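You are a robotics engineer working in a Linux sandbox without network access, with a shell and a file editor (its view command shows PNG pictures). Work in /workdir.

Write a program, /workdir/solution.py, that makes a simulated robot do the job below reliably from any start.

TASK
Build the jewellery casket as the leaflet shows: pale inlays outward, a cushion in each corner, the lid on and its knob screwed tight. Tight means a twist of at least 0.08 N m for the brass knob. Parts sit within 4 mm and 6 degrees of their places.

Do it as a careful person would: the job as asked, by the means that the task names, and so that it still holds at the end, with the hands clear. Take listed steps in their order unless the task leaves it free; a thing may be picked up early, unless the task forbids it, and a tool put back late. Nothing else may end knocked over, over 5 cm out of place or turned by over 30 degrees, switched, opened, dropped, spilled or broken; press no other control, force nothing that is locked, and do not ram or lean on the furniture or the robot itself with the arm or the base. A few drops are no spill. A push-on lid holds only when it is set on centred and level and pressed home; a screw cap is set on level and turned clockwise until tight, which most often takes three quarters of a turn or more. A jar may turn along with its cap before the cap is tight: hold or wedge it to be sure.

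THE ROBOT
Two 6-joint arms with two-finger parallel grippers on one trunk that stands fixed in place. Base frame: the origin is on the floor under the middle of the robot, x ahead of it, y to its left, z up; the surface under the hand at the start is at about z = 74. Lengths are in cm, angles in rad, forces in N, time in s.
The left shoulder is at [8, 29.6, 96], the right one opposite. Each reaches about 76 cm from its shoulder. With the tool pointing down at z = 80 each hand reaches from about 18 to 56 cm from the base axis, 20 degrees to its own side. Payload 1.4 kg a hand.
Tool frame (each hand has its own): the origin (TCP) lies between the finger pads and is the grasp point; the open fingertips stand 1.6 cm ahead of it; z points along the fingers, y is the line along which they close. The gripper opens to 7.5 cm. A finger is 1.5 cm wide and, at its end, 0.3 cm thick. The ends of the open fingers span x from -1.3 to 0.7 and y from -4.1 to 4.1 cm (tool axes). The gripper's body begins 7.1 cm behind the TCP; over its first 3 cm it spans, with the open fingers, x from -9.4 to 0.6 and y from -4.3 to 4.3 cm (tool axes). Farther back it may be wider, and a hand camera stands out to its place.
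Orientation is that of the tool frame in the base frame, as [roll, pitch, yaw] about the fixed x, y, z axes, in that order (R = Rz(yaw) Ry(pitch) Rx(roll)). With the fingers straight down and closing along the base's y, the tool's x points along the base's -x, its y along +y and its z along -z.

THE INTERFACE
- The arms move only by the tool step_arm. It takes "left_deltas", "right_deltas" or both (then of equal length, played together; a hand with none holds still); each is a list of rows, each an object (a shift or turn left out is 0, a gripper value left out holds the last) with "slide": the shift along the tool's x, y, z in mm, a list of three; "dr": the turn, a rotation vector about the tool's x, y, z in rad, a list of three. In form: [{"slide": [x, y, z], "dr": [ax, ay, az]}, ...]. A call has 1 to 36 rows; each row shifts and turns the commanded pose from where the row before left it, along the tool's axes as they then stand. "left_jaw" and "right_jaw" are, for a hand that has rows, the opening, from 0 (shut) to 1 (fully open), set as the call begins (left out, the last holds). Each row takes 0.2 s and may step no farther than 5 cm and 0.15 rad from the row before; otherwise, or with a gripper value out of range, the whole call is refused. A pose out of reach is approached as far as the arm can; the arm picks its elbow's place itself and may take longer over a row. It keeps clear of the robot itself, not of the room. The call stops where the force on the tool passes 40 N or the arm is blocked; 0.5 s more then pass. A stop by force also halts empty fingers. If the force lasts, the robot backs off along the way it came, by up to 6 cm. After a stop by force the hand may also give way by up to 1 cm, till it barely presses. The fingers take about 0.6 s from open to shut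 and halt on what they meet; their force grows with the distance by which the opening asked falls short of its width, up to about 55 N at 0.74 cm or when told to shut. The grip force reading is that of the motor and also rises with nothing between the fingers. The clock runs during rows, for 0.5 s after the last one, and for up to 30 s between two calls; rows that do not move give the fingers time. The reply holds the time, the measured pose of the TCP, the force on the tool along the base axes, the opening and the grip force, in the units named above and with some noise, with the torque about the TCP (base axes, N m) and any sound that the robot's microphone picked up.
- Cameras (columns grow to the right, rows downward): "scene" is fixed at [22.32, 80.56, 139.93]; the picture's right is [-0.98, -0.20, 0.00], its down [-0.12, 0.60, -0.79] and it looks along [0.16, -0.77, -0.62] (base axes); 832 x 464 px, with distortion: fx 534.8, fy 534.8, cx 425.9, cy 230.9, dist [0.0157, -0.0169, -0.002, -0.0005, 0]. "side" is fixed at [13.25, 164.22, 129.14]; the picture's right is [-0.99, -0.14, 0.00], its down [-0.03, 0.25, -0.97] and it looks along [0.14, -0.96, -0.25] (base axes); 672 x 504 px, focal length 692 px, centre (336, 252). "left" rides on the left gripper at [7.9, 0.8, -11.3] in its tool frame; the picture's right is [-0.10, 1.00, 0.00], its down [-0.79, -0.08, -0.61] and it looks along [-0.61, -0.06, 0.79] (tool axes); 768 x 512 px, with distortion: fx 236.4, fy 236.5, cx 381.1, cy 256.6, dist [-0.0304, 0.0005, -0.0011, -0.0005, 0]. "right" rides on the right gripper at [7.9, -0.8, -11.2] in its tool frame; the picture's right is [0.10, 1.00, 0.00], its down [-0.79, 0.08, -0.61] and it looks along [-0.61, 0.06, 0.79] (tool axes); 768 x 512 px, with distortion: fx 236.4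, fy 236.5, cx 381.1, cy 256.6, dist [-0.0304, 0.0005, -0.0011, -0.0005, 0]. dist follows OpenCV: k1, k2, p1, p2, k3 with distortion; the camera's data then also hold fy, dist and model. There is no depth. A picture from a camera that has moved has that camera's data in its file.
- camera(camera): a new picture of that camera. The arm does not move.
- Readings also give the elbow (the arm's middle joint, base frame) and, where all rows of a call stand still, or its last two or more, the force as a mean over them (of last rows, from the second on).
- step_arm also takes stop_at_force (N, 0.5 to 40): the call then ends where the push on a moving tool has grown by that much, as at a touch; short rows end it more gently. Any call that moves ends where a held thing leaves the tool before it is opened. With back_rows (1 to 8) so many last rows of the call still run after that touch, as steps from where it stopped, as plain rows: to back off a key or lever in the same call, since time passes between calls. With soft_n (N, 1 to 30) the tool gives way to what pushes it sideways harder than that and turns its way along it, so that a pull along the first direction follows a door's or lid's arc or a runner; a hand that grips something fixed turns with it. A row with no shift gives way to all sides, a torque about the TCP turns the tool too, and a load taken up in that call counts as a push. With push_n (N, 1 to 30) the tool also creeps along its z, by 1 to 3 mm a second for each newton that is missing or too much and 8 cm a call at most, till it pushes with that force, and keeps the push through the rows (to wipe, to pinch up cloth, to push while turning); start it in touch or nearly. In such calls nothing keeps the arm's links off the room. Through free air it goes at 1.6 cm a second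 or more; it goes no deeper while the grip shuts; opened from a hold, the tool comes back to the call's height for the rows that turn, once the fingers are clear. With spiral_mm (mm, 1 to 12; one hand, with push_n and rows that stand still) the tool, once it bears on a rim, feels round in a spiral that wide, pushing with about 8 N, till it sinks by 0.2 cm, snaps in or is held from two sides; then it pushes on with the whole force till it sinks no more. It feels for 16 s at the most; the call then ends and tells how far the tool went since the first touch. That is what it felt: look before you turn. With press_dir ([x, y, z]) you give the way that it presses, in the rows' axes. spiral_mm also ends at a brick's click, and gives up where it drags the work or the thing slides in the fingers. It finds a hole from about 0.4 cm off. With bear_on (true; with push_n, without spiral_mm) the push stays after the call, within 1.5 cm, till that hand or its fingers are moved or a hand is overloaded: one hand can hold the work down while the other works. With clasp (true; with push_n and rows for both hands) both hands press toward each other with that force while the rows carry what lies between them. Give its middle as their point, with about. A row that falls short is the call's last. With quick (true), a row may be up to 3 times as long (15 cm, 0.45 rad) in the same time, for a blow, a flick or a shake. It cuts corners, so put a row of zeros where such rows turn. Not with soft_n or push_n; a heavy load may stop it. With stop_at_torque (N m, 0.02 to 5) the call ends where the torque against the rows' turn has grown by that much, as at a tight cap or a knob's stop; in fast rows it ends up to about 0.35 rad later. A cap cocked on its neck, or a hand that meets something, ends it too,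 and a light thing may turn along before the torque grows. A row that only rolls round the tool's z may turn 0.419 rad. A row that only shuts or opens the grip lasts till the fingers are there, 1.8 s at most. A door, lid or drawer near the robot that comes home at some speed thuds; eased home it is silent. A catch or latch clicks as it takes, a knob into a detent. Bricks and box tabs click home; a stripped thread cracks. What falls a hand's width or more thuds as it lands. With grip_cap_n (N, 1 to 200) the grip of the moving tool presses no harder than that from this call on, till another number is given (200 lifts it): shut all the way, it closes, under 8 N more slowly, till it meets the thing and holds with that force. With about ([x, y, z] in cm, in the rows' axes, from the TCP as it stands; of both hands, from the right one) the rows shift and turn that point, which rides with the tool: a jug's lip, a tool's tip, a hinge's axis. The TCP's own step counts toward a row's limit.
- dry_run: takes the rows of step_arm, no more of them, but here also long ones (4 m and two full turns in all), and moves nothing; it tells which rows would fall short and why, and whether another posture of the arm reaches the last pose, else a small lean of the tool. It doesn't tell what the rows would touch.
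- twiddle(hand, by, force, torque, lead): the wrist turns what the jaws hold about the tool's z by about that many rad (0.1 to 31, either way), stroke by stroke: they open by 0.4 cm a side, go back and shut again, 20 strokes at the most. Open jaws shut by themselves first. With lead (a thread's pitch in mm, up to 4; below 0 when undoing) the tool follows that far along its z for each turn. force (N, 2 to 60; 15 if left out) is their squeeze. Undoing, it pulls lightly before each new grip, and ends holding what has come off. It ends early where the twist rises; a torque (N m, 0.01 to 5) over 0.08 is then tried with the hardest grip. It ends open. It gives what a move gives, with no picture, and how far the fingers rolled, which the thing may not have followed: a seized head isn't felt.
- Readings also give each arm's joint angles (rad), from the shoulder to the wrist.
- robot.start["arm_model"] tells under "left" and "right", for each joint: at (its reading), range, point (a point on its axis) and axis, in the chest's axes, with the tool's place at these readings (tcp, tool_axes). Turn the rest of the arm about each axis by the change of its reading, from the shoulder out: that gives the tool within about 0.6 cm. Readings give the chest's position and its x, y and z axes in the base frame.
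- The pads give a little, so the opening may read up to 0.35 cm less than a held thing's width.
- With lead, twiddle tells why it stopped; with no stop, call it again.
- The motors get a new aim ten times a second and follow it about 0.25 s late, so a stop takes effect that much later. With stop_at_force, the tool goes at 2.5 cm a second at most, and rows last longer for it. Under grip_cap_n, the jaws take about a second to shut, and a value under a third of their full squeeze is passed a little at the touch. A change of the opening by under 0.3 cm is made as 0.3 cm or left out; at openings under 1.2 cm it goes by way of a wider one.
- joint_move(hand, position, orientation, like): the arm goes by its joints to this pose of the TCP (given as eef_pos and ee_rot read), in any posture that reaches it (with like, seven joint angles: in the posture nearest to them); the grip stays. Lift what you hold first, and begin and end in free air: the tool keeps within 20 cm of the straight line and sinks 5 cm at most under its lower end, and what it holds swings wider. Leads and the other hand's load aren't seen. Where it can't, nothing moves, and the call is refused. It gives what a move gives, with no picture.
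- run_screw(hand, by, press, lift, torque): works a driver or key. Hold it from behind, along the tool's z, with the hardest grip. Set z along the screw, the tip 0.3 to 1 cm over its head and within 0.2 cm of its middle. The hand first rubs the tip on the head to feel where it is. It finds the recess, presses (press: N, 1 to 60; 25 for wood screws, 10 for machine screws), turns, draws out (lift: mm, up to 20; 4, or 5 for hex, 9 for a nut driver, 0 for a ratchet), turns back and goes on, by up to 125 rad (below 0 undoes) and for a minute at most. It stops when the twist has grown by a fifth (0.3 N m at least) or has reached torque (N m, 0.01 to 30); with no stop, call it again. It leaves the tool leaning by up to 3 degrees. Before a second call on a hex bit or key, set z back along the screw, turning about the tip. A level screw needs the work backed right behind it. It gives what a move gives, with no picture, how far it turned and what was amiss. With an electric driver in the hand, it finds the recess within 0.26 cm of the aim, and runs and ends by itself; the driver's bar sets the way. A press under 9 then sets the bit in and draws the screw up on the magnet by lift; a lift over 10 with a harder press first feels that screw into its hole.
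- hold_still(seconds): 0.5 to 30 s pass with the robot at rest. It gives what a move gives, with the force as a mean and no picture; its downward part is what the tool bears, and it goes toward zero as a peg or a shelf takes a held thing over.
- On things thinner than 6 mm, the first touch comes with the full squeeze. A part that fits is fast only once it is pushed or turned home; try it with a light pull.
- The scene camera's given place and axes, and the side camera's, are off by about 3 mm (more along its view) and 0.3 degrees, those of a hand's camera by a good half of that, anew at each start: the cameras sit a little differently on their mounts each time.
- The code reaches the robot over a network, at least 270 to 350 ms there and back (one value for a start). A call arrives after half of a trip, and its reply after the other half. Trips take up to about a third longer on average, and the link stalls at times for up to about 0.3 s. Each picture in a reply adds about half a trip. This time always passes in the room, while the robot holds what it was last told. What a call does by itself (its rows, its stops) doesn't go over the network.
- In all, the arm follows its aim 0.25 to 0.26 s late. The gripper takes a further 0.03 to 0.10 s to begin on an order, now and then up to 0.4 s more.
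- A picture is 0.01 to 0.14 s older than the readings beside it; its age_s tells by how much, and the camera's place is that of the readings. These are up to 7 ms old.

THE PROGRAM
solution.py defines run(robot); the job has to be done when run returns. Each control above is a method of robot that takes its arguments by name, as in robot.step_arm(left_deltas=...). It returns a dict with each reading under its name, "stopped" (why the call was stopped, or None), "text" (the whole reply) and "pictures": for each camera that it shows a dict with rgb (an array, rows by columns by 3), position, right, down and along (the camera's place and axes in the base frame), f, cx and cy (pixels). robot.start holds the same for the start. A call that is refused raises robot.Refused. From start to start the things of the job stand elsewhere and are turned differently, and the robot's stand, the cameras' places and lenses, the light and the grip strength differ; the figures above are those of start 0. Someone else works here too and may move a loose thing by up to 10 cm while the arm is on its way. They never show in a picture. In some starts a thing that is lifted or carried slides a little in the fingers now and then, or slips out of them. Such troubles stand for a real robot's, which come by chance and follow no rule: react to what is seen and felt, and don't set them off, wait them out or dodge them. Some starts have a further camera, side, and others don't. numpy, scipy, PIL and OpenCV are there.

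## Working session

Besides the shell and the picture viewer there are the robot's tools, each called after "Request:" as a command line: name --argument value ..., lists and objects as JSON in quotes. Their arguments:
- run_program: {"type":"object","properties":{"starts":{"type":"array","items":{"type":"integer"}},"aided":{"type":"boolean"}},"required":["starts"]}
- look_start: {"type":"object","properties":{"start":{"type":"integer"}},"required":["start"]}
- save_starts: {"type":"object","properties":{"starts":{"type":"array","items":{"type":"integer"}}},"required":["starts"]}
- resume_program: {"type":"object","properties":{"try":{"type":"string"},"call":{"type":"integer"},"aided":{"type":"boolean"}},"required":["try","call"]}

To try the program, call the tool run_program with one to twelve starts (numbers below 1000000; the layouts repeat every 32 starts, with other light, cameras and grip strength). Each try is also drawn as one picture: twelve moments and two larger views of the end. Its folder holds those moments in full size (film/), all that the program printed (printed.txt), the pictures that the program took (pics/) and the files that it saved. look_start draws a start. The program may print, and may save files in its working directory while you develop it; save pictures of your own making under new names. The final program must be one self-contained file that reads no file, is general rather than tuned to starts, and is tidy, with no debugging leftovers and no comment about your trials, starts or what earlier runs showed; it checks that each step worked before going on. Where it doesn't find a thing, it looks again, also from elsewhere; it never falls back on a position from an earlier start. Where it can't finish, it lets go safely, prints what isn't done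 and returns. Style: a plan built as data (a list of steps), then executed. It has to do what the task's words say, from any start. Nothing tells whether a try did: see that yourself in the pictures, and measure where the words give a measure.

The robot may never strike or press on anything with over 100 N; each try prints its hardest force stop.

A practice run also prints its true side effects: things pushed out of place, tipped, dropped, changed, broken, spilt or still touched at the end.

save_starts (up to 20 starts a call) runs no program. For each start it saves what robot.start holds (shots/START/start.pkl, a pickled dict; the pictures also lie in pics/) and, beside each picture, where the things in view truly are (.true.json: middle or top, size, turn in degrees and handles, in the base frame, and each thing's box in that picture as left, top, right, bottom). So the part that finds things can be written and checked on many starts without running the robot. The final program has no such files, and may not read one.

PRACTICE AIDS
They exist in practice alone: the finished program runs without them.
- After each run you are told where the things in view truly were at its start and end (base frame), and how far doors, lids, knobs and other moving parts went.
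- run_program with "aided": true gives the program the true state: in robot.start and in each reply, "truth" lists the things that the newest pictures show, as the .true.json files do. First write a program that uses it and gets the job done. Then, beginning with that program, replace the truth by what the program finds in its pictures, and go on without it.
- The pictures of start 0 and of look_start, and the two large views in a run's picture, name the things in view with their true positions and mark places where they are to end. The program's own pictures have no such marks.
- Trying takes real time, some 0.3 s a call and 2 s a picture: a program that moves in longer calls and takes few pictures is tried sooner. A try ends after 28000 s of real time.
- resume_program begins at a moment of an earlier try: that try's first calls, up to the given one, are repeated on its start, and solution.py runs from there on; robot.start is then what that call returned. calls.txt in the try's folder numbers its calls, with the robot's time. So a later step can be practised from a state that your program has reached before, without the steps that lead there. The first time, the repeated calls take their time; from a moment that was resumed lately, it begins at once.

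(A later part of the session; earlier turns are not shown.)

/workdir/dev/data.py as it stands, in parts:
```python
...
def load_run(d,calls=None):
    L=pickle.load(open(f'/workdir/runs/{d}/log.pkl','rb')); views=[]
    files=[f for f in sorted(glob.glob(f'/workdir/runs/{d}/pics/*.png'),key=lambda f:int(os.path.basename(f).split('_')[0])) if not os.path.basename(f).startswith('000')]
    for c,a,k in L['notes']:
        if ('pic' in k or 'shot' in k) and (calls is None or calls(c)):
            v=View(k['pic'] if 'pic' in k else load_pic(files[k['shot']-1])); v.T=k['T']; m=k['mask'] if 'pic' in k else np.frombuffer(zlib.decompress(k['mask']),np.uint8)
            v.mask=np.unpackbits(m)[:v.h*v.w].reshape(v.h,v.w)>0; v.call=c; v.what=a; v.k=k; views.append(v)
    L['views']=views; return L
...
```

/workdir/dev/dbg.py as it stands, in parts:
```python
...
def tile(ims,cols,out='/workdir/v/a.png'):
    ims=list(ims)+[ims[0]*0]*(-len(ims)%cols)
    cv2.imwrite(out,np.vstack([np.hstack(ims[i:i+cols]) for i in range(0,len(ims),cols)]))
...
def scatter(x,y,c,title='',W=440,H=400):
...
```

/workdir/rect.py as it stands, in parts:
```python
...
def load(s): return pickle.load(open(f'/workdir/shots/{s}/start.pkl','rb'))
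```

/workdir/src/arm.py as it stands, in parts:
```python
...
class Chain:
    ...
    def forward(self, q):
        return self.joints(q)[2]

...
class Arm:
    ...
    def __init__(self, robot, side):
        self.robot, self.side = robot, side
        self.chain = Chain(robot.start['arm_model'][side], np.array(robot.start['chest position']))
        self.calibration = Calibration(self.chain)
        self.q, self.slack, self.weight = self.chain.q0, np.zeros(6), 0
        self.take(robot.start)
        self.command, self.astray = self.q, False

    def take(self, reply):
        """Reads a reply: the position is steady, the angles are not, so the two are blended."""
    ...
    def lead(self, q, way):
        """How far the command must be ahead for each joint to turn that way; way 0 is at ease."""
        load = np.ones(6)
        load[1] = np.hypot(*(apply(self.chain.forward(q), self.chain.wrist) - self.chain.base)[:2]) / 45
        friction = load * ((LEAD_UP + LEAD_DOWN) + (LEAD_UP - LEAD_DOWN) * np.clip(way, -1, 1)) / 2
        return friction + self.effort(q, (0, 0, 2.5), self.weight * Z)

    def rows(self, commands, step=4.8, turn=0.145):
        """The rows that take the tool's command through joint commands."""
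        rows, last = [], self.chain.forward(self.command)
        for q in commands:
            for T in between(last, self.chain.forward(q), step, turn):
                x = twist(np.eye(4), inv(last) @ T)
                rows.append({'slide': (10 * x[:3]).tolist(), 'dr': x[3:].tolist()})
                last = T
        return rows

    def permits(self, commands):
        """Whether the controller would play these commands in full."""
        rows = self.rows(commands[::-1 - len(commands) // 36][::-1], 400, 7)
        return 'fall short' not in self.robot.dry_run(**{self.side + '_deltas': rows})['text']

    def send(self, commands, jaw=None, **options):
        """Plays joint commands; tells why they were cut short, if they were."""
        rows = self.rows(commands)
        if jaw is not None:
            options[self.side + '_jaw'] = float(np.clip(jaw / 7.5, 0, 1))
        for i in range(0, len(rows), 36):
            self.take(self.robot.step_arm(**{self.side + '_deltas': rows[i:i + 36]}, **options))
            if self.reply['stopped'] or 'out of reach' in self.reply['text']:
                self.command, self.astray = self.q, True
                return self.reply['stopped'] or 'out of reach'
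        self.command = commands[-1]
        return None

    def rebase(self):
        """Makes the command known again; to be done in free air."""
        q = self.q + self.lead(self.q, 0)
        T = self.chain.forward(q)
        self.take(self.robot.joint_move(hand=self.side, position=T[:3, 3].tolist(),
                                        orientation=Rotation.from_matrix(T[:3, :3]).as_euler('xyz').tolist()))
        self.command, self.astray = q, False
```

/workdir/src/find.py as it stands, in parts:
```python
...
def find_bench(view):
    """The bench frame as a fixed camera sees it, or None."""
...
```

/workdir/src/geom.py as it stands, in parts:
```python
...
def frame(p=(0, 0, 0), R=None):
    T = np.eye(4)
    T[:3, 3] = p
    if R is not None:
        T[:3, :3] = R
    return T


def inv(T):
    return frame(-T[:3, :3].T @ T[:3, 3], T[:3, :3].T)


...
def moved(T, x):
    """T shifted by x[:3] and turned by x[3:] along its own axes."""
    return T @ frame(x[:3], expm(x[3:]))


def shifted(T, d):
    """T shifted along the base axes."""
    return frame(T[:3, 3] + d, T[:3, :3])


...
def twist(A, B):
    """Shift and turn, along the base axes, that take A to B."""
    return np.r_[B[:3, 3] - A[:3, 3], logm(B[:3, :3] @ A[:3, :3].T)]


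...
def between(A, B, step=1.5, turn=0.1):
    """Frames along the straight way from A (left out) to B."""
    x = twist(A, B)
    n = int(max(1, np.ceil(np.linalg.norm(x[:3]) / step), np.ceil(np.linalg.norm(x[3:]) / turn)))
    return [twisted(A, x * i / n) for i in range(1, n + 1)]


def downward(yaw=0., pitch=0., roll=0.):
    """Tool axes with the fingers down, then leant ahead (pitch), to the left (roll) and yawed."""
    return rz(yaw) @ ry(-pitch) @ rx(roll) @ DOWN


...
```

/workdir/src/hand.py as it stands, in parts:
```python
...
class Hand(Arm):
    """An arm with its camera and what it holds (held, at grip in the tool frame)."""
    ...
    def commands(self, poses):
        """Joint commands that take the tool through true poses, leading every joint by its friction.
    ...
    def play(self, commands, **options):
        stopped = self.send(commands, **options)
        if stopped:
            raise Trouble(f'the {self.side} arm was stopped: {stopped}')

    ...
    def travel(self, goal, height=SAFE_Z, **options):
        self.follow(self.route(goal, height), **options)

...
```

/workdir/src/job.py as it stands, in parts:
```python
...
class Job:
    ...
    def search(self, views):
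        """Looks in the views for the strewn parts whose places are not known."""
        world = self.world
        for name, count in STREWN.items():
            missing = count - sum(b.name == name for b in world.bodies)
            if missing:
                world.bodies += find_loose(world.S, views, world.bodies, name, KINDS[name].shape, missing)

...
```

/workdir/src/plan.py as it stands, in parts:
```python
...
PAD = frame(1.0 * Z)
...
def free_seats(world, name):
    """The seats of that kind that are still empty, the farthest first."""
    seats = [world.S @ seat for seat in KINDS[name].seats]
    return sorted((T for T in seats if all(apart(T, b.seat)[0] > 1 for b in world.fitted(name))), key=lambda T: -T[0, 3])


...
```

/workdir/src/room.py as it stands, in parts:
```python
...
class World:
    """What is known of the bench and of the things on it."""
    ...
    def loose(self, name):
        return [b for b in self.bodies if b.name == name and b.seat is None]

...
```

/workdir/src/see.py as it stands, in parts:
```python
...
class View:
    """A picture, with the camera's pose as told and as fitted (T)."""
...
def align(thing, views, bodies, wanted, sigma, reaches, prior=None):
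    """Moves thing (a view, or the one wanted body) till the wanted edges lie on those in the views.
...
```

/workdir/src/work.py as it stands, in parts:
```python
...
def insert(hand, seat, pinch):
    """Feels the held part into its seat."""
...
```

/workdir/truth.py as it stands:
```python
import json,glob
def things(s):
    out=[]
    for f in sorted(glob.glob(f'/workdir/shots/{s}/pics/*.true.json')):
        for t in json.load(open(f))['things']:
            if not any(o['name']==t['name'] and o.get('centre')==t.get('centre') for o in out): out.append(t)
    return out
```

View /workdir/v/a.png

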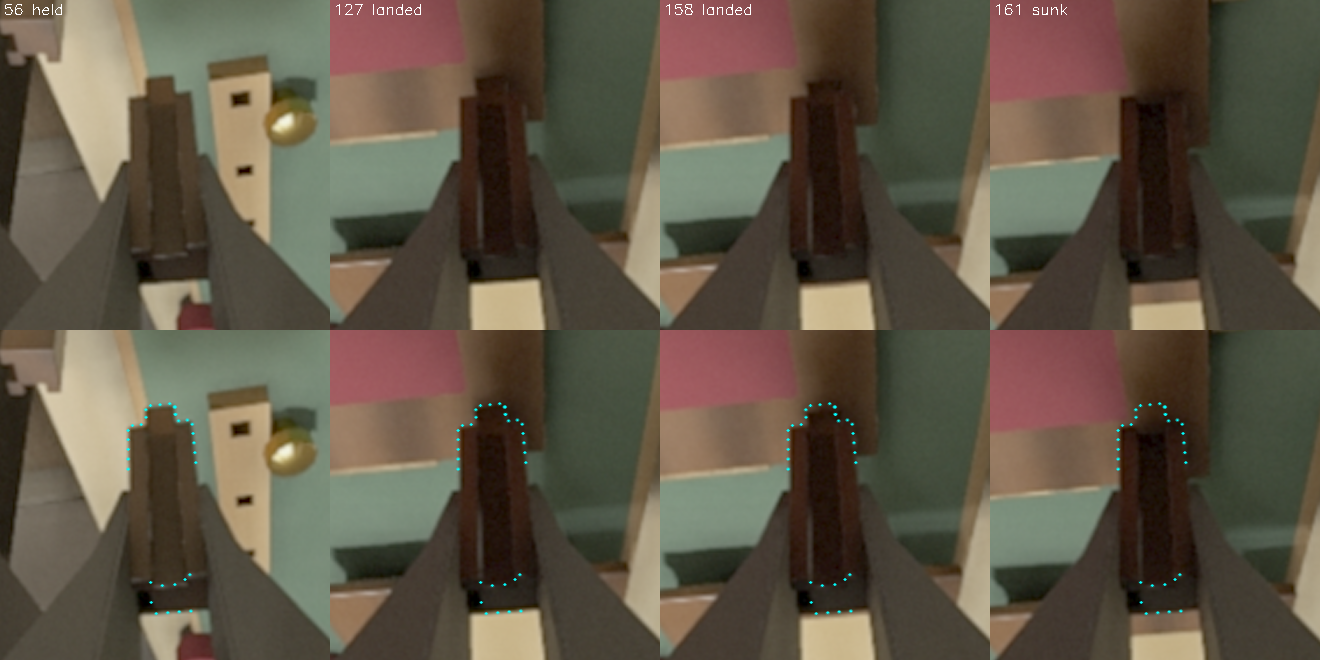

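```bash
cd /workdir; cat > dev/ck.py <<'EOF'
from data import *
from work import *
import kit,work
def load_ck(run,c):
    class U(pickle.Unpickler):
        def persistent_load(s,n): return None if n in('robot','view') else getattr(kit,n)
    return U(open(f'/workdir/runs/{run}/ck{c:04d}.pkl','rb')).load()
EOF
cat > t11.py <<'EOF'
import sys; sys.path[:0]=['src','dev']
from ck import *
np.set_printoptions(precision=2)
run='013_start0'; L=load_run(run)
for ck,c0,c1 in((36,56,161),(166,184,333)):
    J=load_ck(run,ck); h=J['hands'][0]; W=J['world']
    hn=[n for n in L['notes'] if n[1][0]=='held' and n[0]==c0][0]; T=hn[2]['pose']
    b=min(W.loose('post'),key=lambda b:np.linalg.norm(b.T[:2,3]-T[:2,3])); V=[v for v in L['views'] if c0<=v.call<=c1]
    G=inv(V[0].T@inv(h.mount))@T; b.firm=False
    seat=min(free_seats(W,'post'),key=lambda S:np.linalg.norm(S[:2,3]-(V[-1].T@inv(h.mount)@G)[:2,3]))
    land={n[0]:n[1][3] for n in L['notes'] if n[1][0]=='landed'}
    for v in V:
        tool=v.T@inv(h.mount); pad=inv(G)@PAD; R=pad[:3,:3]
        root=np.block([[R, np.cross(pad[:3, 3], R.T).T], [np.zeros((3, 3)), R]]) * [.03,.15,.03,.005,.004,.01]
        b.T=tool@G; sh,n=align(b,[v],W.bodies,[b],root,(4,2,2))
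        print(v.call,n,'in hand',twist(G,inv(tool)@b.T)*MM,'from seat',(twist(shifted(seat,1.25*Z),b.T)*MM)[:3] if v.call>c0 else '',round(land[v.call],1) if v.call in land else '')
EOF
python t11.py
```

```text
56 30 in hand [-0.08 -0.01  0.01  0.05 -0.02 -0.07] from seat  
59 24 in hand [-0.07  0.1   0.01  0.06 -0.02 -0.12] from seat [ 0.53  0.15 13.78] 
62 15 in hand [-0.03  0.23  0.    0.05 -0.01 -0.12] from seat [ 1.16 -0.02  3.37] 
75 15 in hand [-0.03  0.29  0.    0.03 -0.01 -0.08] from seat [1.69 0.17 0.84] 
89 16 in hand [-0.03  0.33  0.01  0.01 -0.01 -0.02] from seat [-0.12  0.46 -1.21] -2.0
94 18 in hand [-0.06  0.28  0.    0.01 -0.01 -0.01] from seat [-0.88  0.65  1.43] 
107 14 in hand [-0.02  0.37 -0.    0.   -0.   -0.  ] from seat [ 2.39 -1.11 -0.54] 
119 18 in hand [-0.04  0.33 -0.   -0.02 -0.01  0.07] from seat [-0.34  0.29 -1.43] -1.8
124 19 in hand [-0.05  0.32 -0.   -0.02 -0.01  0.06] from seat [ 2.45 -1.05  5.02] 
125 19 in hand [-0.05  0.34 -0.   -0.01 -0.01  0.03] from seat [ 2.44 -1.11  4.92] 
127 16 in hand [-0.05  0.35 -0.01 -0.02 -0.01  0.06] from seat [ 0.27  0.11 -1.6 ] -2.1
132 18 in hand [-0.04  0.29  0.   -0.03 -0.01  0.09] from seat [-0.93  0.57 -0.45] 
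144 17 in hand [-0.05  0.32 -0.01 -0.01 -0.01  0.06] from seat [-1.28  0.54 -0.72] 
158 12 in hand [-0.05  0.38 -0.01 -0.02 -0.01  0.03] from seat [-0.45 -0.11 -3.75] -4.2
161 8 in hand [-0.02  0.34 -0.01 -0.04 -0.    0.1 ] from seat [ -0.52  -0.58 -13.53] 
184 18 in hand [-0.05  0.03 -0.01 -0.01 -0.02 -0.01] from seat  
187 6 in hand [ 0.01  0.08  0.01 -0.02  0.   -0.  ] from seat [ 0.06 -1.38 12.89] 
190 7 in hand [ 0.02  0.05  0.01 -0.01  0.    0.01] from seat [ 1.8  -0.69  4.8 ] 
191 6 in hand [ 0.02  0.03  0.01 -0.01  0.    0.01] from seat [ 1.8  -0.67  4.78] 
193 7 in hand [ 0.01 -0.01  0.   -0.01 -0.   -0.  ] from seat [-0.79  0.18 -1.48] -1.6
198 6 in hand [-0.01 -0.03 -0.   -0.   -0.   -0.01] from seat [-0.96  0.31  0.78] 
200 6 in hand [-0.02 -0.06 -0.01 -0.01 -0.01 -0.01] from seat [ 1.17 -0.37  0.88] 
205 7 in hand [ 0.   -0.06  0.   -0.01 -0.   -0.  ] from seat [-0.6   0.42 -1.25] -2.0
210 7 in hand [-0.01 -0.09 -0.   -0.   -0.   -0.  ] from seat [0.45 0.2  1.73] 
216 6 in hand [-0.   -0.11  0.   -0.01 -0.   -0.  ] from seat [ 1.7  -0.67  1.48] 
219 6 in hand [ 0.02 -0.06  0.01 -0.01  0.    0.  ] from seat [-0.18  0.12 -1.61] -2.1
224 6 in hand [ 0.01 -0.13  0.01  0.    0.    0.  ] from seat [-0.11 -0.02 -0.02] 
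227 6 in hand [-0.02 -0.13 -0.01  0.   -0.   -0.01] from seat [-0.16 -0.22  0.01] 
236 8 in hand [-0.01 -0.18 -0.    0.   -0.   -0.01] from seat [-0.98 -0.4  -1.42] -2.0
241 6 in hand [-0.  -0.1 -0.  -0.  -0.  -0. ] from seat [ 1.76 -1.24  2.52] 
247 6 in hand [-0.02 -0.11 -0.01  0.   -0.01 -0.01] from seat [1.86 0.64 2.89] 
257 6 in hand [-0.01 -0.14 -0.   -0.   -0.   -0.01] from seat [ 1.06  0.71 -1.02] -1.5
262 6 in hand [-0.01 -0.15 -0.   -0.   -0.   -0.01] from seat [-0.14  0.5   1.02] 
268 7 in hand [-0.02 -0.14 -0.01  0.   -0.   -0.01] from seat [ 0.53 -1.48  0.67] 
281 7 in hand [-0.   -0.17 -0.    0.   -0.   -0.  ] from seat [-0.76 -0.69 -1.55] -1.9
286 6 in hand [ 0.01 -0.15  0.   -0.    0.    0.  ] from seat [ 1.77 -1.4   2.02] 
299 6 in hand [-0.03 -0.2  -0.01  0.   -0.01 -0.01] from seat [2.2  0.28 2.41] 
304 6 in hand [ 0.01 -0.16  0.   -0.    0.   -0.  ] from seat [ 0.2   0.62 -1.19] -1.5
309 6 in hand [ 0.   -0.16  0.   -0.   -0.   -0.  ] from seat [0.22 0.47 1.14] 
312 7 in hand [-0.01 -0.19 -0.    0.   -0.   -0.01] from seat [-0.28 -0.76  1.07] 
314 7 in hand [-0.01 -0.22 -0.    0.01 -0.   -0.  ] from seat [-1.14 -0.58 -1.22] -1.6
319 6 in hand [ 0.01 -0.2   0.   -0.    0.   -0.  ] from seat [ 2.08 -1.78  1.43] 
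324 7 in hand [-0.01 -0.2  -0.   -0.   -0.   -0.01] from seat [ 1.17 -0.31  1.75] 
330 6 in hand [-0.01 -0.18 -0.   -0.   -0.   -0.01] from seat [-0.35 -0.45 -3.9 ] -4.2
333 5 in hand [ 0.   -0.11  0.    0.   -0.   -0.  ] from seat [ -0.35  -0.33 -13.32] 
```

```bash
cd /workdir; cat > dev/sysid.py <<'EOF'
import sys; sys.path.insert(0,'/workdir/src')
from hand import *
def run(robot):
    robot=Spy(robot); STATE['quiet']=True; out=[]
    S=find_bench(View(robot.start['pictures']['scene'])); w=World(S)
    R=Hand(robot,'right',w); R.travel(frame((27,-47,100),downward(-.3)),88)
    h=Hand(robot,'left',w); rng=np.random.default_rng(int(S[0,3]))
    for p,T in enumerate((frame((42,8,89),downward(-.3,-.1)),frame((52,3,89),downward(-1.57,0,.3)))):
        h.travel(T,86)
        def rec(tag,cs):
            q=h.q.copy(); h.play(cs); out.append((tag,p,np.array(cs),q,h.q.copy(),h.reply['time_s']))
        c0=h.q+h.lead(h.q,0); c0[2]-=.005; rec('0',[c0]*3); q0=h.q.copy()
        L=np.array([.008,.027,.02,.012,.0115,.014])
        for tag,use in(('L',np.array([1,0,0,1,1,1])),('H',np.array([0,1,1,0,0,0]))):
            for k in range(130 if tag=='L' else 70):
                c=np.where(use,h.q+h.lead(h.q,0),h.command); s=np.where(rng.random(6)<.5-(h.q-q0)/.06,1,-1)
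                rec(tag,[c+use*s*L*rng.uniform(1,4.2 if tag=='L' else 2.6,6),c])
    pickle.dump(out,open('id.pkl','wb'))
EOF
cp dev/sysid.py solution.py
```

```text
(no output)
```

Request:
run_program --starts '[0,3]'

```text
start 0: the program ran to its end; ended at 531 s after 408 calls; force stops 0; side effects: none; picture: runs/015_start0/film.png
truly, at the start (base frame, cm): corner post middle [40.5, 25.8, 78.2], turned 7.0 degrees; corner post middle [26.6, 26.7, 78.2], turned -94.0 degrees; corner post middle [22.3, 26.8, 77.1], turned -10.0 degrees; corner post middle [23.7, -16.6, 77.1], turned -48.0 degrees; long side panel middle [53.4, 34.5, 77.6], turned -90.0 degrees; long side panel middle [49.1, 34.5, 77.6], turned -90.0 degrees; short end panel middle [44.8, 34.5, 77.6], turned -90.0 degrees; short end panel middle [40.5, 34.5, 77.6], turned -90.0 degrees; long divider middle [36.2, 34.5, 76.8], turned -90.0 degrees; cross divider middle [31.9, 34.5, 76.8], turned -90.0 degrees; cross divider middle [27.6, 34.5, 76.8], turned -90.0 degrees; red velvet cushion middle [37.4, -18.9, 76.5], turned 177.0 degrees; red velvet cushion middle [28.7, -28.7, 76.0], turned 53.0 degrees; red velvet cushion middle [25.0, -7.8, 76.5], turned 69.0 degrees; red velvet cushion middle [23.4, 8.8, 76.2], turned 131.0 degrees; casket lid middle [48.7, -15.0, 77.5], turned -90.0 degrees
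truly, at the end (base frame, cm): corner post middle [40.5, 25.8, 78.2], turned 7.0 degrees; corner post middle [26.6, 26.7, 78.2], turned -94.0 degrees; corner post middle [22.3, 26.8, 77.1], turned -10.0 degrees; corner post middle [23.7, -16.6, 77.1], turned -48.0 degrees; long side panel middle [53.4, 34.5, 77.6], turned -90.0 degrees; long side panel middle [49.1, 34.5, 77.6], turned -90.0 degrees; short end panel middle [44.8, 34.5, 77.6], turned -90.0 degrees; short end panel middle [40.5, 34.5, 77.6], turned -90.0 degrees; long divider middle [36.2, 34.5, 76.8], turned -90.0 degrees; cross divider middle [31.9, 34.5, 76.8], turned -90.0 degrees; cross divider middle [27.6, 34.5, 76.8], turned -90.0 degrees; red velvet cushion middle [37.4, -18.9, 76.5], turned 177.0 degrees; red velvet cushion middle [28.7, -28.7, 76.0], turned 53.0 degrees; red velvet cushion middle [25.0, -7.8, 76.5], turned 69.0 degrees; red velvet cushion middle [23.4, 8.8, 76.2], turned 131.0 degrees; casket lid middle [48.7, -15.0, 77.5], turned -90.0 degrees

start 3: the program ran to its end; ended at 533 s after 408 calls; force stops 0; side effects: none; picture: runs/015_start3/film.png
truly, at the start (base frame, cm): corner post middle [26.8, 10.6, 77.1], turned 128.0 degrees; corner post middle [27.0, 1.5, 77.1], turned -111.0 degrees; corner post middle [31.1, -7.4, 78.2], turned 57.0 degrees; corner post middle [36.1, 14.5, 78.2], turned 32.0 degrees; long side panel middle [58.4, 24.5, 77.6], turned -90.0 degrees; long side panel middle [54.1, 24.5, 77.6], turned -90.0 degrees; short end panel middle [49.8, 24.5, 77.6], turned -90.0 degrees; short end panel middle [45.5, 24.5, 77.6], turned -90.0 degrees; long divider middle [41.2, 24.5, 76.8], turned -90.0 degrees; cross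 divider middle [36.9, 24.5, 76.8], turned -90.0 degrees; cross divider middle [32.6, 24.5, 76.8], turned -90.0 degrees; red velvet cushion middle [34.5, -38.0, 76.2], turned -117.0 degrees; red velvet cushion middle [42.6, -24.7, 76.5], turned -143.0 degrees; red velvet cushion middle [27.2, -21.2, 75.9], turned 161.0 degrees; red velvet cushion middle [30.9, -30.6, 76.5], turned 178.0 degrees; casket lid middle [53.7, -25.0, 77.5], turned -90.0 degrees
truly, at the end (base frame, cm): corner post middle [26.8, 10.6, 77.1], turned 128.0 degrees; corner post middle [27.0, 1.5, 77.1], turned -111.0 degrees; corner post middle [31.1, -7.4, 78.2], turned 57.0 degrees; corner post middle [36.1, 14.5, 78.2], turned 32.0 degrees; long side panel middle [58.4, 24.5, 77.6], turned -90.0 degrees; long side panel middle [54.1, 24.5, 77.6], turned -90.0 degrees; short end panel middle [49.8, 24.5, 77.6], turned -90.0 degrees; short end panel middle [45.5, 24.5, 77.6], turned -90.0 degrees; long divider middle [41.2, 24.5, 76.8], turned -90.0 degrees; cross divider middle [36.9, 24.5, 76.8], turned -90.0 degrees; cross divider middle [32.6, 24.5, 76.8], turned -90.0 degrees; red velvet cushion middle [34.5, -38.0, 76.2], turned -117.0 degrees; red velvet cushion middle [42.6, -24.7, 76.5], turned -143.0 degrees; red velvet cushion middle [27.2, -21.2, 75.9], turned 161.0 degrees; red velvet cushion middle [30.9, -30.6, 76.5], turned 178.0 degrees; casket lid middle [53.7, -25.0, 77.5], turned -90.0 degrees
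```

```bash
cd /workdir; cat > t9.py <<'EOF'
import sys; sys.path[:0]=['src','dev']
from dbg import *
ims=[]; O=[]
for i,s in enumerate((0,3)): O+=[(o[0],o[1]+2*i,*o[2:]) for o in pickle.load(open(f'runs/015_start{s}/id.pkl','rb'))]
for tag,j in(('L',3),('L',4),('L',5),('L',0),('H',1),('H',2)):
    A=[o for o in O if o[0]==tag]; a=np.array([o[2][0][j]-o[2][1][j] for o in A])*1e3; m=np.array([o[4][j]-o[3][j] for o in A])*1e3
    ims.append(scatter(a,m,[o[1] for o in A],f'j{j+1} move over pulse',440,450))
for p in range(4):
    A=[o for o in O if o[0]=='L' and o[1]==p]; print(p,((A[-1][4]-A[0][3])*1e3).round(1),(np.std([o[4]-o[3] for o in A],0)*1e3).round(1))
tile(ims,3)
EOF
python t9.py
```

```text
0 [ 30.3  -5.4   7.5 -27.9  -7.1   2.3] [2.8 0.6 1.  4.8 3.8 7.3]
1 [ 26.9 -11.2  24.6 -27.4 -12.6  -2. ] [1.9 0.8 3.8 7.1 3.9 8.5]
2 [  4.5  -4.4   1.2  -4.   -6.7 -11.8] [3.8 0.7 3.1 7.8 3.8 8.1]
3 [  21.5  -10.6   34.6 -531.    -2.2  -12.5] [3.  1.2 7.3 6.1 4.5 8.5]
```

View /workdir/v/a.png

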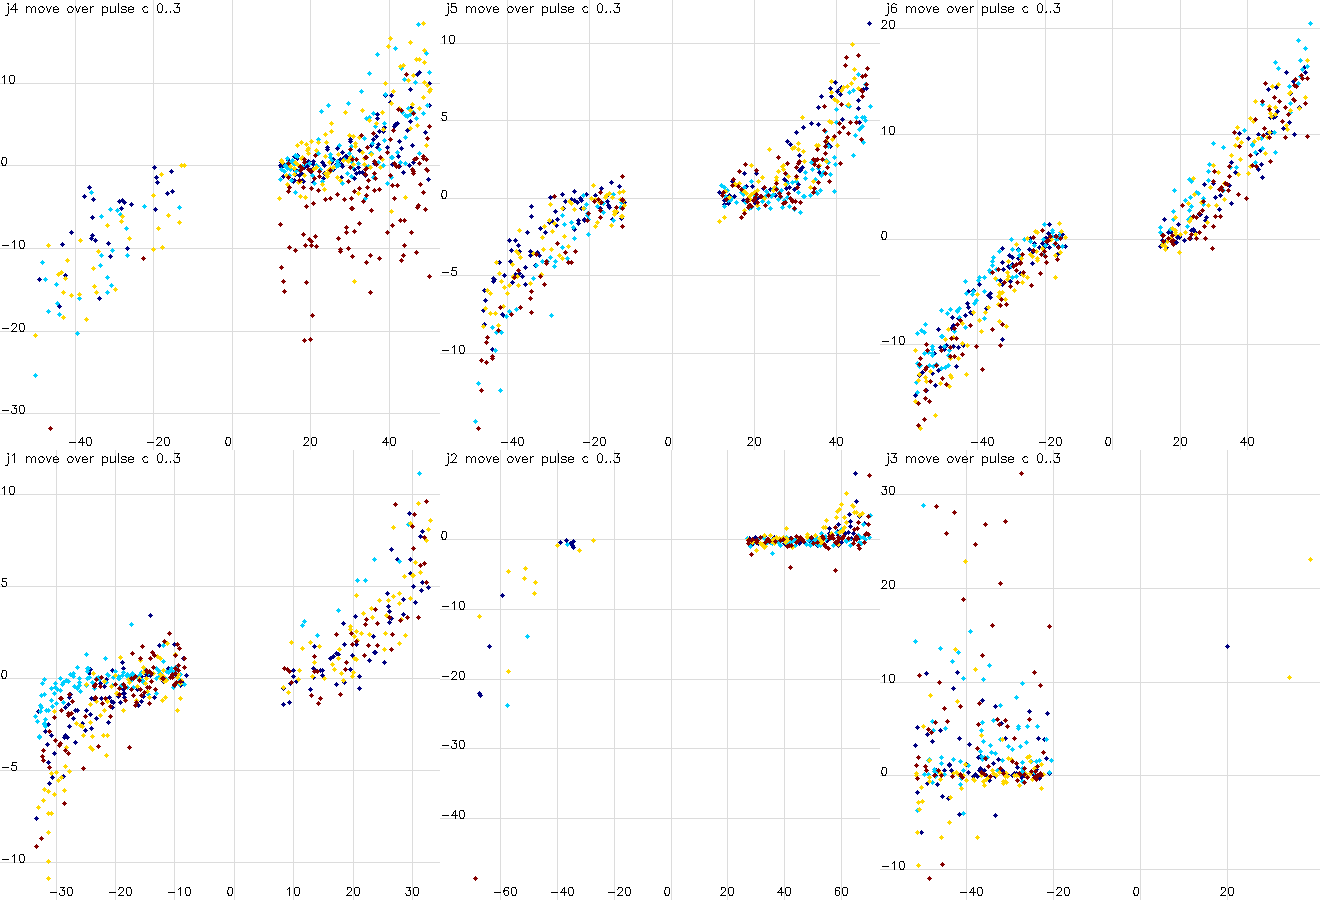

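```bash
cd /workdir; cat > dev/sysid.py <<'EOF'
import sys,re; sys.path.insert(0,'/workdir/src')
from hand import *
def run(robot):
    S=find_bench(View(robot.start['pictures']['scene'])); w=World(S); STATE['quiet']=True
    R=Hand(robot,'right',w); R.travel(frame((27,-47,100),downward(-.3)),88)
    h=Hand(robot,'left',w); rng=np.random.default_rng(1); f=open('probe.txt','w')
    h.travel(frame((44,8,89),downward(-.3,.1)),86); c0=h.q+h.lead(h.q,0); h.play([c0]); T0=h.chain.forward(c0); known={}
    def first(d,a,step):
        v=T0[:3,:3].T@d[:3]; r=T0[:3,:3].T@d[3:]
        rows=[dict(slide=(10*v*s).tolist(),dr=(r*s).tolist()) for s in [a]+[step]*35]
        m=re.search(r'row (\d+)',robot.dry_run(left_deltas=rows)['text']); return a+step*((int(m.group(1)) if m else 37)-1)
    def probe(tag):
        out=[]
        for k,d in enumerate(np.eye(6)[:3]*np.array([1,-1,1])[:,None]):
            a=known.get(k) or first(d,1.,1.); known[k]=a; a=first(d,a-3.5,.2); out.append(first(d,a-.28,.01))
        print(tag,np.array(out)*10,'q-c',((h.q-c0)*1e3).round(),file=f,flush=True)
    P=np.array([0,0,0,.04,.04,0])
    probe('start'); probe('again')
    for k in range(30): h.play([c0+P*(-1)**k,c0])
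    probe('30 pulses')
    for k in range(30): h.play([c0+P*(-1)**k,c0,c0,c0])
    probe('30 pulses + still rows')
    for k in range(30): h.play([c0])
    probe('30 still')
    for k in range(2): h.play([c for i in range(15) for c in(c0+P*(-1)**i,c0)])
    probe('2x15 pulses')
    for k in range(30): h.play([c0+P*(-1)**(k//2)*(1-k%2)])
    probe('15 pulses in single rows')
    for k in range(3):
        h.travel(frame((30,30,92),downward(.6,0)),86); h.travel(frame((44,8,89),downward(-.3,.1)),86)
    h.play([c0]); probe('6 travels')
    L=np.array([.008,.027,.016,.012,.0115,.014])
    for k in range(3):
        h.play([c0+L*a*(-1)**i for i,a in enumerate(np.linspace(4,.5,30))]+[c0]); probe('dither')
    h.take(robot.joint_move(hand='left',position=T0[:3,3].tolist(),orientation=Rotation.from_matrix(T0[:3,:3]).as_euler('xyz').tolist())); probe('joint_move')
EOF
cp dev/sysid.py solution.py
```

```text
(no output)
```

Request:
run_program --starts '[0]'

```text
start 0: the program crashed; ended at 201 s after 176 calls; force stops 0; side effects: none; picture: runs/016_start0/film.png
truly, at the start (base frame, cm): corner post middle [40.5, 25.8, 78.2], turned 7.0 degrees; corner post middle [26.6, 26.7, 78.2], turned -94.0 degrees; corner post middle [22.3, 26.8, 77.1], turned -10.0 degrees; corner post middle [23.7, -16.6, 77.1], turned -48.0 degrees; long side panel middle [53.4, 34.5, 77.6], turned -90.0 degrees; long side panel middle [49.1, 34.5, 77.6], turned -90.0 degrees; short end panel middle [44.8, 34.5, 77.6], turned -90.0 degrees; short end panel middle [40.5, 34.5, 77.6], turned -90.0 degrees; long divider middle [36.2, 34.5, 76.8], turned -90.0 degrees; cross divider middle [31.9, 34.5, 76.8], turned -90.0 degrees; cross divider middle [27.6, 34.5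, 76.8], turned -90.0 degrees; red velvet cushion middle [37.4, -18.9, 76.5], turned 177.0 degrees; red velvet cushion middle [28.7, -28.7, 76.0], turned 53.0 degrees; red velvet cushion middle [25.0, -7.8, 76.5], turned 69.0 degrees; red velvet cushion middle [23.4, 8.8, 76.2], turned 131.0 degrees; casket lid middle [48.7, -15.0, 77.5], turned -90.0 degrees
truly, at the end (base frame, cm): corner post middle [40.5, 25.8, 78.2], turned 7.0 degrees; corner post middle [26.6, 26.7, 78.2], turned -94.0 degrees; corner post middle [22.3, 26.8, 77.1], turned -10.0 degrees; corner post middle [23.7, -16.6, 77.1], turned -48.0 degrees; long side panel middle [53.4, 34.5, 77.6], turned -90.0 degrees; long side panel middle [49.1, 34.5, 77.6], turned -90.0 degrees; short end panel middle [44.8, 34.5, 77.6], turned -90.0 degrees; short end panel middle [40.5, 34.5, 77.6], turned -90.0 degrees; long divider middle [36.2, 34.5, 76.8], turned -90.0 degrees; cross divider middle [31.9, 34.5, 76.8], turned -90.0 degrees; cross divider middle [27.6, 34.5, 76.8], turned -90.0 degrees; red velvet cushion middle [37.4, -18.9, 76.5], turned 177.0 degrees; red velvet cushion middle [28.7, -28.7, 76.0], turned 53.0 degrees; red velvet cushion middle [25.0, -7.8, 76.5], turned 69.0 degrees; red velvet cushion middle [23.4, 8.8, 76.2], turned 131.0 degrees; casket lid middle [48.7, -15.0, 77.5], turned -90.0 degrees
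Traceback (most recent call last):
  File "solution.py", line 30, in run
    h.travel(frame((30,30,92),downward(.6,0)),86); h.travel(frame((44,8,89),downward(-.3,.1)),86)
                                                   ~~~~~~~~^^^^^^^^^^^^^^^^^^^^^^^^^^^^^^^^^^^^^^
  File "/workdir/src/hand.py", line 102, in travel
    self.follow(self.route(goal, height), **options)
    ~~~~~~~~~~~^^^^^^^^^^^^^^^^^^^^^^^^^^^^^^^^^^^^^
  File "/workdir/src/hand.py", line 75, in follow
    raise Trouble(f'the {self.side} arm did not arrive')
hand.Trouble: the left arm did not arrive
```

```bash
cd /workdir; cat runs/016_start0/probe.txt
```

```text
start [60.  93.8 83.8] q-c [ 1.  4.  2.  1. -1.  1.]
again [60.  93.8 83.8] q-c [ 1.  4.  2.  1. -1.  1.]
30 pulses [57.4 89.8 80.6] q-c [-1.  4. -5. -2. -4.  1.]
30 pulses + still rows [54.6 85.8 77.5] q-c [ -3.   6. -29.  11.  -4.   1.]
30 still [54.6 85.8 77.5] q-c [ -3.   8. -33.  13.  -4.   0.]
2x15 pulses [52.1 81.8 73.8] q-c [ -5.  10. -47.  48.   5.  -0.]
15 pulses in single rows [51.8 81.6 71.8] q-c [ -6.  14. -61.  66.  15.  -1.]
```

```bash
cd /workdir; cat > dev/sysid.py <<'EOF'
import sys,re; sys.path.insert(0,'/workdir/src')
from hand import *
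def run(robot):
    S=find_bench(View(robot.start['pictures']['scene'])); w=World(S); STATE['quiet']=True
    R=Hand(robot,'right',w); R.travel(frame((27,-47,100),downward(-.3)),88)
    h=Hand(robot,'left',w); f=open('probe.txt','w')
    h.travel(frame((44,20,89),downward(-.3,.1)),86); c0=h.q+h.lead(h.q,0); h.play([c0]); T0=h.chain.forward(c0); known={}
    def first(d,a,step,pre):
        v=T0[:3,:3].T@d
        rows=pre+[dict(slide=(10*v*s).tolist(),dr=[0,0,0]) for s in [a]+[step]*(35-len(pre))]
        m=re.search(r'row (\d+)',robot.dry_run(left_deltas=rows)['text']); return a+step*((int(m.group(1)) if m else 37)-1-len(pre))
    def probe(pre=[]):
        out=[]
        for k,d in enumerate((X,-Z,Y)):
            if k not in known: known[k]=first(d,first(d,2.,2.,[])-2.5,.1,[])
            a=first(d,known[k]-1.,.12,pre); out.append(first(d,a-.15,.01,pre))
        return np.array(out)*10
    def rebase(): h.take(robot.joint_move(hand='left',position=T0[:3,3].tolist(),orientation=Rotation.from_matrix(T0[:3,:3]).as_euler('xyz').tolist()))
    rebase(); p0=probe(); print(p0,file=f,flush=True); E=np.eye(6)
    def pul(P,alt=-1): return h.rows([c for i in range(8) for c in(c0+P*alt**i,c0)])
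    def raw(s,r): return [dict(slide=(np.array(s)*g).tolist(),dr=(np.array(r)*g).tolist()) for i in range(8) for g in(1.,-1.)]
    for tag,rows in(('j4',pul(.04*E[3])),('j4+',pul(.04*E[3],1)),('j4-',pul(-.04*E[3],1)),('j5',pul(.04*E[4])),('j45',pul(.04*(E[3]+E[4]))),('j45 big',pul(.08*(E[3]+E[4]))),('j45 small',pul(.02*(E[3]+E[4]))),
                    ('shift',raw((10.33,7.77,.36),(0,0,0))),('turn',raw((0,0,0),(.0413,.0377,.001))),('j3',pul(.03*E[2]))):
        a=probe(rows)-p0; robot.step_arm(left_deltas=rows); robot.step_arm(left_deltas=rows); b=(probe()-p0)/2; rebase()
        print(tag,'dry',a,'real',b,np.array(rows[0]['slide']),np.array(rows[1]['slide']),np.array(rows[0]['dr'])*1e3,file=f,flush=True)
    print(probe()-p0,file=f)
EOF
cp dev/sysid.py solution.py
```

```text
(no output)
```

Request:
run_program --starts '[0]'

```text
start 0: the program ran to its end; ended at 152 s after 174 calls; force stops 0; side effects: none; picture: runs/017_start0/film.png
truly, at the start (base frame, cm): corner post middle [40.5, 25.8, 78.2], turned 7.0 degrees; corner post middle [26.6, 26.7, 78.2], turned -94.0 degrees; corner post middle [22.3, 26.8, 77.1], turned -10.0 degrees; corner post middle [23.7, -16.6, 77.1], turned -48.0 degrees; long side panel middle [53.4, 34.5, 77.6], turned -90.0 degrees; long side panel middle [49.1, 34.5, 77.6], turned -90.0 degrees; short end panel middle [44.8, 34.5, 77.6], turned -90.0 degrees; short end panel middle [40.5, 34.5, 77.6], turned -90.0 degrees; long divider middle [36.2, 34.5, 76.8], turned -90.0 degrees; cross divider middle [31.9, 34.5, 76.8], turned -90.0 degrees; cross divider middle [27.6, 34.5, 76.8], turned -90.0 degrees; red velvet cushion middle [37.4, -18.9, 76.5], turned 177.0 degrees; red velvet cushion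 middle [28.7, -28.7, 76.0], turned 53.0 degrees; red velvet cushion middle [25.0, -7.8, 76.5], turned 69.0 degrees; red velvet cushion middle [23.4, 8.8, 76.2], turned 131.0 degrees; casket lid middle [48.7, -15.0, 77.5], turned -90.0 degrees
truly, at the end (base frame, cm): corner post middle [40.5, 25.8, 78.2], turned 7.0 degrees; corner post middle [26.6, 26.7, 78.2], turned -94.0 degrees; corner post middle [22.3, 26.8, 77.1], turned -10.0 degrees; corner post middle [23.7, -16.6, 77.1], turned -48.0 degrees; long side panel middle [53.4, 34.5, 77.6], turned -90.0 degrees; long side panel middle [49.1, 34.5, 77.6], turned -90.0 degrees; short end panel middle [44.8, 34.5, 77.6], turned -90.0 degrees; short end panel middle [40.5, 34.5, 77.6], turned -90.0 degrees; long divider middle [36.2, 34.5, 76.8], turned -90.0 degrees; cross divider middle [31.9, 34.5, 76.8], turned -90.0 degrees; cross divider middle [27.6, 34.5, 76.8], turned -90.0 degrees; red velvet cushion middle [37.4, -18.9, 76.5], turned 177.0 degrees; red velvet cushion middle [28.7, -28.7, 76.0], turned 53.0 degrees; red velvet cushion middle [25.0, -7.8, 76.5], turned 69.0 degrees; red velvet cushion middle [23.4, 8.8, 76.2], turned 131.0 degrees; casket lid middle [48.7, -15.0, 77.5], turned -90.0 degrees
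```

```bash
cd /workdir; cat runs/017_start0/probe.txt
```

```text
[101.8 500.1 423.5]
j4 dry [0.6 0.5 0. ] real [0.35 0.2  0.6 ] [ 9.57 -0.41 -1.95] [-9.64  0.41  1.57] [ 1.66 39.97 -0.16]
j4+ dry [0.6 0.5 0. ] real [0.35 0.2  0.6 ] [ 9.57 -0.41 -1.95] [-9.64  0.41  1.57] [ 1.66 39.97 -0.16]
j4- dry [0.6 0.5 0. ] real [0.35 0.2  0.6 ] [-9.64  0.41  1.57] [ 9.57 -0.41 -1.95] [ -1.66 -39.97   0.16]
j5 dry [-0.2  1.5  0. ] real [-0.05  0.85  0.  ] [ 0.28  6.65 -0.21] [-0.28 -6.65 -0.06] [-39.97   1.66   0.  ]
j45 dry [-0.3  1.5 -1.2] real [-0.35  0.85 -1.2 ] [ 9.84  6.24 -2.16] [-9.92 -6.3   1.51] [-38.3   41.63   0.64]
j45 big dry [0.3 0.6 0. ] real [0.55 0.   0.6 ] [19.55 12.47 -4.96] [-19.89 -12.69   2.36] [-76.56  83.23   2.88]
j45 small dry [-0.1  1.5  0. ] real [0.   0.85 0.  ] [ 4.93  3.12 -1.  ] [-4.95 -3.14  0.84] [-19.15  20.82   0.12]
shift dry [-0.1  0.6  0. ] real [0. 0. 0.] [10.33  7.77  0.36] [-10.33  -7.77  -0.36] [0. 0. 0.]
turn dry [-0.1  0.6  0. ] real [0. 0. 0.] [0. 0. 0.] [-0. -0. -0.] [41.3 37.7  1. ]
j3 dry [-1.1  0.5 -1.2] real [-0.85  0.3  -1.2 ] [ 9.43 -0.37  5.8 ] [-9.25  0.36 -6.08] [ 1.25 29.97 -0.12]
[0. 0. 0.]
```

```bash
cd /workdir; python - <<'EOF'
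import re
s=open('src/arm.py').read()
old=s[s.index("    def rows(self"):s.index("    def permits")]
new='''    def rows(self, commands, step=4.8, turn=0.145):
        """The rows that take the tool's command through joint commands, and the pose where they leave it.

        The controller rounds each row, so the next one makes up for that.
        """
        rows, last = [], self.aim
        for q in commands:
            for T in between(last, self.chain.forward(q), step, turn):
                x = twist(np.eye(4), inv(last) @ T)
                x = np.r_[x[:3].round(2), x[3:].round(3)] * (np.abs(x).max() > 0.006 or np.abs(x[3:]).max() > 0.0006)
                rows.append({'slide': (10 * x[:3]).tolist(), 'dr': x[3:].tolist()})
                last = moved(last, x)
        return rows, last

'''
s=s.replace(old,new)
s=s.replace("        rows = self.rows(commands[::-1 - len(commands) // 36][::-1], 400, 7)\n","        rows, _ = self.rows(commands[::-1 - len(commands) // 36][::-1], 400, 7)\n")
s=s.replace("        rows = self.rows(commands)\n","        rows, aim = self.rows(commands)\n")
s=s.replace("self.command, self.astray = self.q, True\n                return","self.command, self.aim, self.astray = self.q, self.chain.forward(self.q), True\n                return")
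s=s.replace("        self.command = commands[-1]\n","        self.command, self.aim = commands[-1], aim\n")
s=s.replace("        self.command, self.astray = q, False","        self.command, self.aim, self.astray = q, T, False")
s=s.replace("        self.command, self.astray = self.q, False","        self.command, self.aim, self.astray = self.q, self.chain.forward(self.q), False")
open('src/arm.py','w').write(s)
EOF
cat > dev/sysid.py <<'EOF'
import sys,re; sys.path.insert(0,'/workdir/src')
from hand import *
def run(robot):
    S=find_bench(View(robot.start['pictures']['scene'])); w=World(S); STATE['quiet']=True
    R=Hand(robot,'right',w); R.travel(frame((27,-47,100),downward(-.3)),88)
    h=Hand(robot,'left',w); f=open('probe.txt','w'); rng=np.random.default_rng(int(S[0,3])); out=[]
    h.travel(frame((44,20,89),downward(-.3,.1)),86); c00=h.q+h.lead(h.q,0); h.play([c00]); T0=h.chain.forward(c00); known={}
    def first(d,a,step,pre):
        v=T0[:3,:3].T@d
        rows=pre+[dict(slide=(10*v*s).tolist(),dr=[0,0,0]) for s in [a]+[step]*(35-len(pre))]
        m=re.search(r'row (\d+)',robot.dry_run(left_deltas=rows)['text']); return a+step*((int(m.group(1)) if m else 37)-1-len(pre))
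    def probe(pre=[]):
        out=[]
        for k,d in enumerate((X,-Z,Y)):
            if k not in known: known[k]=first(d,first(d,2.,2.,[])-2.5,.1,[])
            a=first(d,known[k]-2.,.2,pre); out.append(first(d,a-.3,.02,pre))
        return np.array(out)*10
    def rebase(): h.take(robot.joint_move(hand='left',position=T0[:3,3].tolist(),orientation=Rotation.from_matrix(T0[:3,:3]).as_euler('xyz').tolist())); h.aim,h.command=T0,c00
    p=probe(); rebase(); p0=probe(); print('start',p-p0,file=f,flush=True)
    for s,r in((0,0),(.04,0),(.06,0),(.14,0),(0,.00004),(0,.0002),(0,.0004),(0,.0006),(0,.001)):
        print(s,r,probe([dict(slide=[s,0,0],dr=[0,r,0])]*16)-p0,file=f,flush=True)
    for p,T in enumerate((frame((42,8,89),downward(-.3,-.1)),frame((52,3,89),downward(-1.57,0,.3)))):
        h.travel(T,86)
        def rec(tag,cs):
            q=h.q.copy(); h.play(cs); out.append((tag,p,np.array(cs),q,h.q.copy(),h.reply['time_s']))
        c0=h.q+h.lead(h.q,0); rec('0',[c0]*3); q0=h.q.copy()
        L=np.array([.008,.027,.02,.012,.0115,.014])
        for tag,use in(('L',np.array([1,0,0,1,1,1])),('H',np.array([0,1,1,0,0,0]))):
            for k in range(100 if tag=='L' else 50):
                c=np.where(use,h.q+h.lead(h.q,0),h.command); s=np.where(rng.random(6)<.5-(h.q-q0)/.06,1,-1)
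                rec(tag,[c+use*s*L*rng.uniform(1,4.2 if tag=='L' else 2.6,6),c])
            c=h.command; h.play([c00]); print(tag,probe()-p0,file=f,flush=True); h.travel(T,86)
    pickle.dump(out,open('id.pkl','wb'))
EOF
cp dev/sysid.py solution.py
```

```text
(no output)
```

Request:
run_program --starts '[0,3]'

```text
start 0: the program ran to its end; ended at 466 s after 420 calls; force stops 0; side effects: none; picture: runs/018_start0/film.png
truly, at the start (base frame, cm): corner post middle [40.5, 25.8, 78.2], turned 7.0 degrees; corner post middle [26.6, 26.7, 78.2], turned -94.0 degrees; corner post middle [22.3, 26.8, 77.1], turned -10.0 degrees; corner post middle [23.7, -16.6, 77.1], turned -48.0 degrees; long side panel middle [53.4, 34.5, 77.6], turned -90.0 degrees; long side panel middle [49.1, 34.5, 77.6], turned -90.0 degrees; short end panel middle [44.8, 34.5, 77.6], turned -90.0 degrees; short end panel middle [40.5, 34.5, 77.6], turned -90.0 degrees; long divider middle [36.2, 34.5, 76.8], turned -90.0 degrees; cross divider middle [31.9, 34.5, 76.8], turned -90.0 degrees; cross divider middle [27.6, 34.5, 76.8], turned -90.0 degrees; red velvet cushion middle [37.4, -18.9, 76.5], turned 177.0 degrees; red velvet cushion middle [28.7, -28.7, 76.0], turned 53.0 degrees; red velvet cushion middle [25.0, -7.8, 76.5], turned 69.0 degrees; red velvet cushion middle [23.4, 8.8, 76.2], turned 131.0 degrees; casket lid middle [48.7, -15.0, 77.5], turned -90.0 degrees
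truly, at the end (base frame, cm): corner post middle [40.5, 25.8, 78.2], turned 7.0 degrees; corner post middle [26.6, 26.7, 78.2], turned -94.0 degrees; corner post middle [22.3, 26.8, 77.1], turned -10.0 degrees; corner post middle [23.7, -16.6, 77.1], turned -48.0 degrees; long side panel middle [53.4, 34.5, 77.6], turned -90.0 degrees; long side panel middle [49.1, 34.5, 77.6], turned -90.0 degrees; short end panel middle [44.8, 34.5, 77.6], turned -90.0 degrees; short end panel middle [40.5, 34.5, 77.6], turned -90.0 degrees; long divider middle [36.2, 34.5, 76.8], turned -90.0 degrees; cross divider middle [31.9, 34.5, 76.8], turned -90.0 degrees; cross divider middle [27.6, 34.5, 76.8], turned -90.0 degrees; red velvet cushion middle [37.4, -18.9, 76.5], turned 177.0 degrees; red velvet cushion middle [28.7, -28.7, 76.0], turned 53.0 degrees; red velvet cushion middle [25.0, -7.8, 76.5], turned 69.0 degrees; red velvet cushion middle [23.4, 8.8, 76.2], turned 131.0 degrees; casket lid middle [48.7, -15.0, 77.5], turned -90.0 degrees

start 3: the program ran to its end; ended at 468 s after 420 calls; force stops 0; side effects: none; picture: runs/018_start3/film.png
truly, at the start (base frame, cm): corner post middle [26.8, 10.6, 77.1], turned 128.0 degrees; corner post middle [27.0, 1.5, 77.1], turned -111.0 degrees; corner post middle [31.1, -7.4, 78.2], turned 57.0 degrees; corner post middle [36.1, 14.5, 78.2], turned 32.0 degrees; long side panel middle [58.4, 24.5, 77.6], turned -90.0 degrees; long side panel middle [54.1, 24.5, 77.6], turned -90.0 degrees; short end panel middle [49.8, 24.5, 77.6], turned -90.0 degrees; short end panel middle [45.5, 24.5, 77.6], turned -90.0 degrees; long divider middle [41.2, 24.5, 76.8], turned -90.0 degrees; cross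 divider middle [36.9, 24.5, 76.8], turned -90.0 degrees; cross divider middle [32.6, 24.5, 76.8], turned -90.0 degrees; red velvet cushion middle [34.5, -38.0, 76.2], turned -117.0 degrees; red velvet cushion middle [42.6, -24.7, 76.5], turned -143.0 degrees; red velvet cushion middle [27.2, -21.2, 75.9], turned 161.0 degrees; red velvet cushion middle [30.9, -30.6, 76.5], turned 178.0 degrees; casket lid middle [53.7, -25.0, 77.5], turned -90.0 degrees
truly, at the end (base frame, cm): corner post middle [26.8, 10.6, 77.1], turned 128.0 degrees; corner post middle [27.0, 1.5, 77.1], turned -111.0 degrees; corner post middle [31.1, -7.4, 78.2], turned 57.0 degrees; corner post middle [36.1, 14.5, 78.2], turned 32.0 degrees; long side panel middle [58.4, 24.5, 77.6], turned -90.0 degrees; long side panel middle [54.1, 24.5, 77.6], turned -90.0 degrees; short end panel middle [49.8, 24.5, 77.6], turned -90.0 degrees; short end panel middle [45.5, 24.5, 77.6], turned -90.0 degrees; long divider middle [41.2, 24.5, 76.8], turned -90.0 degrees; cross divider middle [36.9, 24.5, 76.8], turned -90.0 degrees; cross divider middle [32.6, 24.5, 76.8], turned -90.0 degrees; red velvet cushion middle [34.5, -38.0, 76.2], turned -117.0 degrees; red velvet cushion middle [42.6, -24.7, 76.5], turned -143.0 degrees; red velvet cushion middle [27.2, -21.2, 75.9], turned 161.0 degrees; red velvet cushion middle [30.9, -30.6, 76.5], turned 178.0 degrees; casket lid middle [53.7, -25.0, 77.5], turned -90.0 degrees
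```

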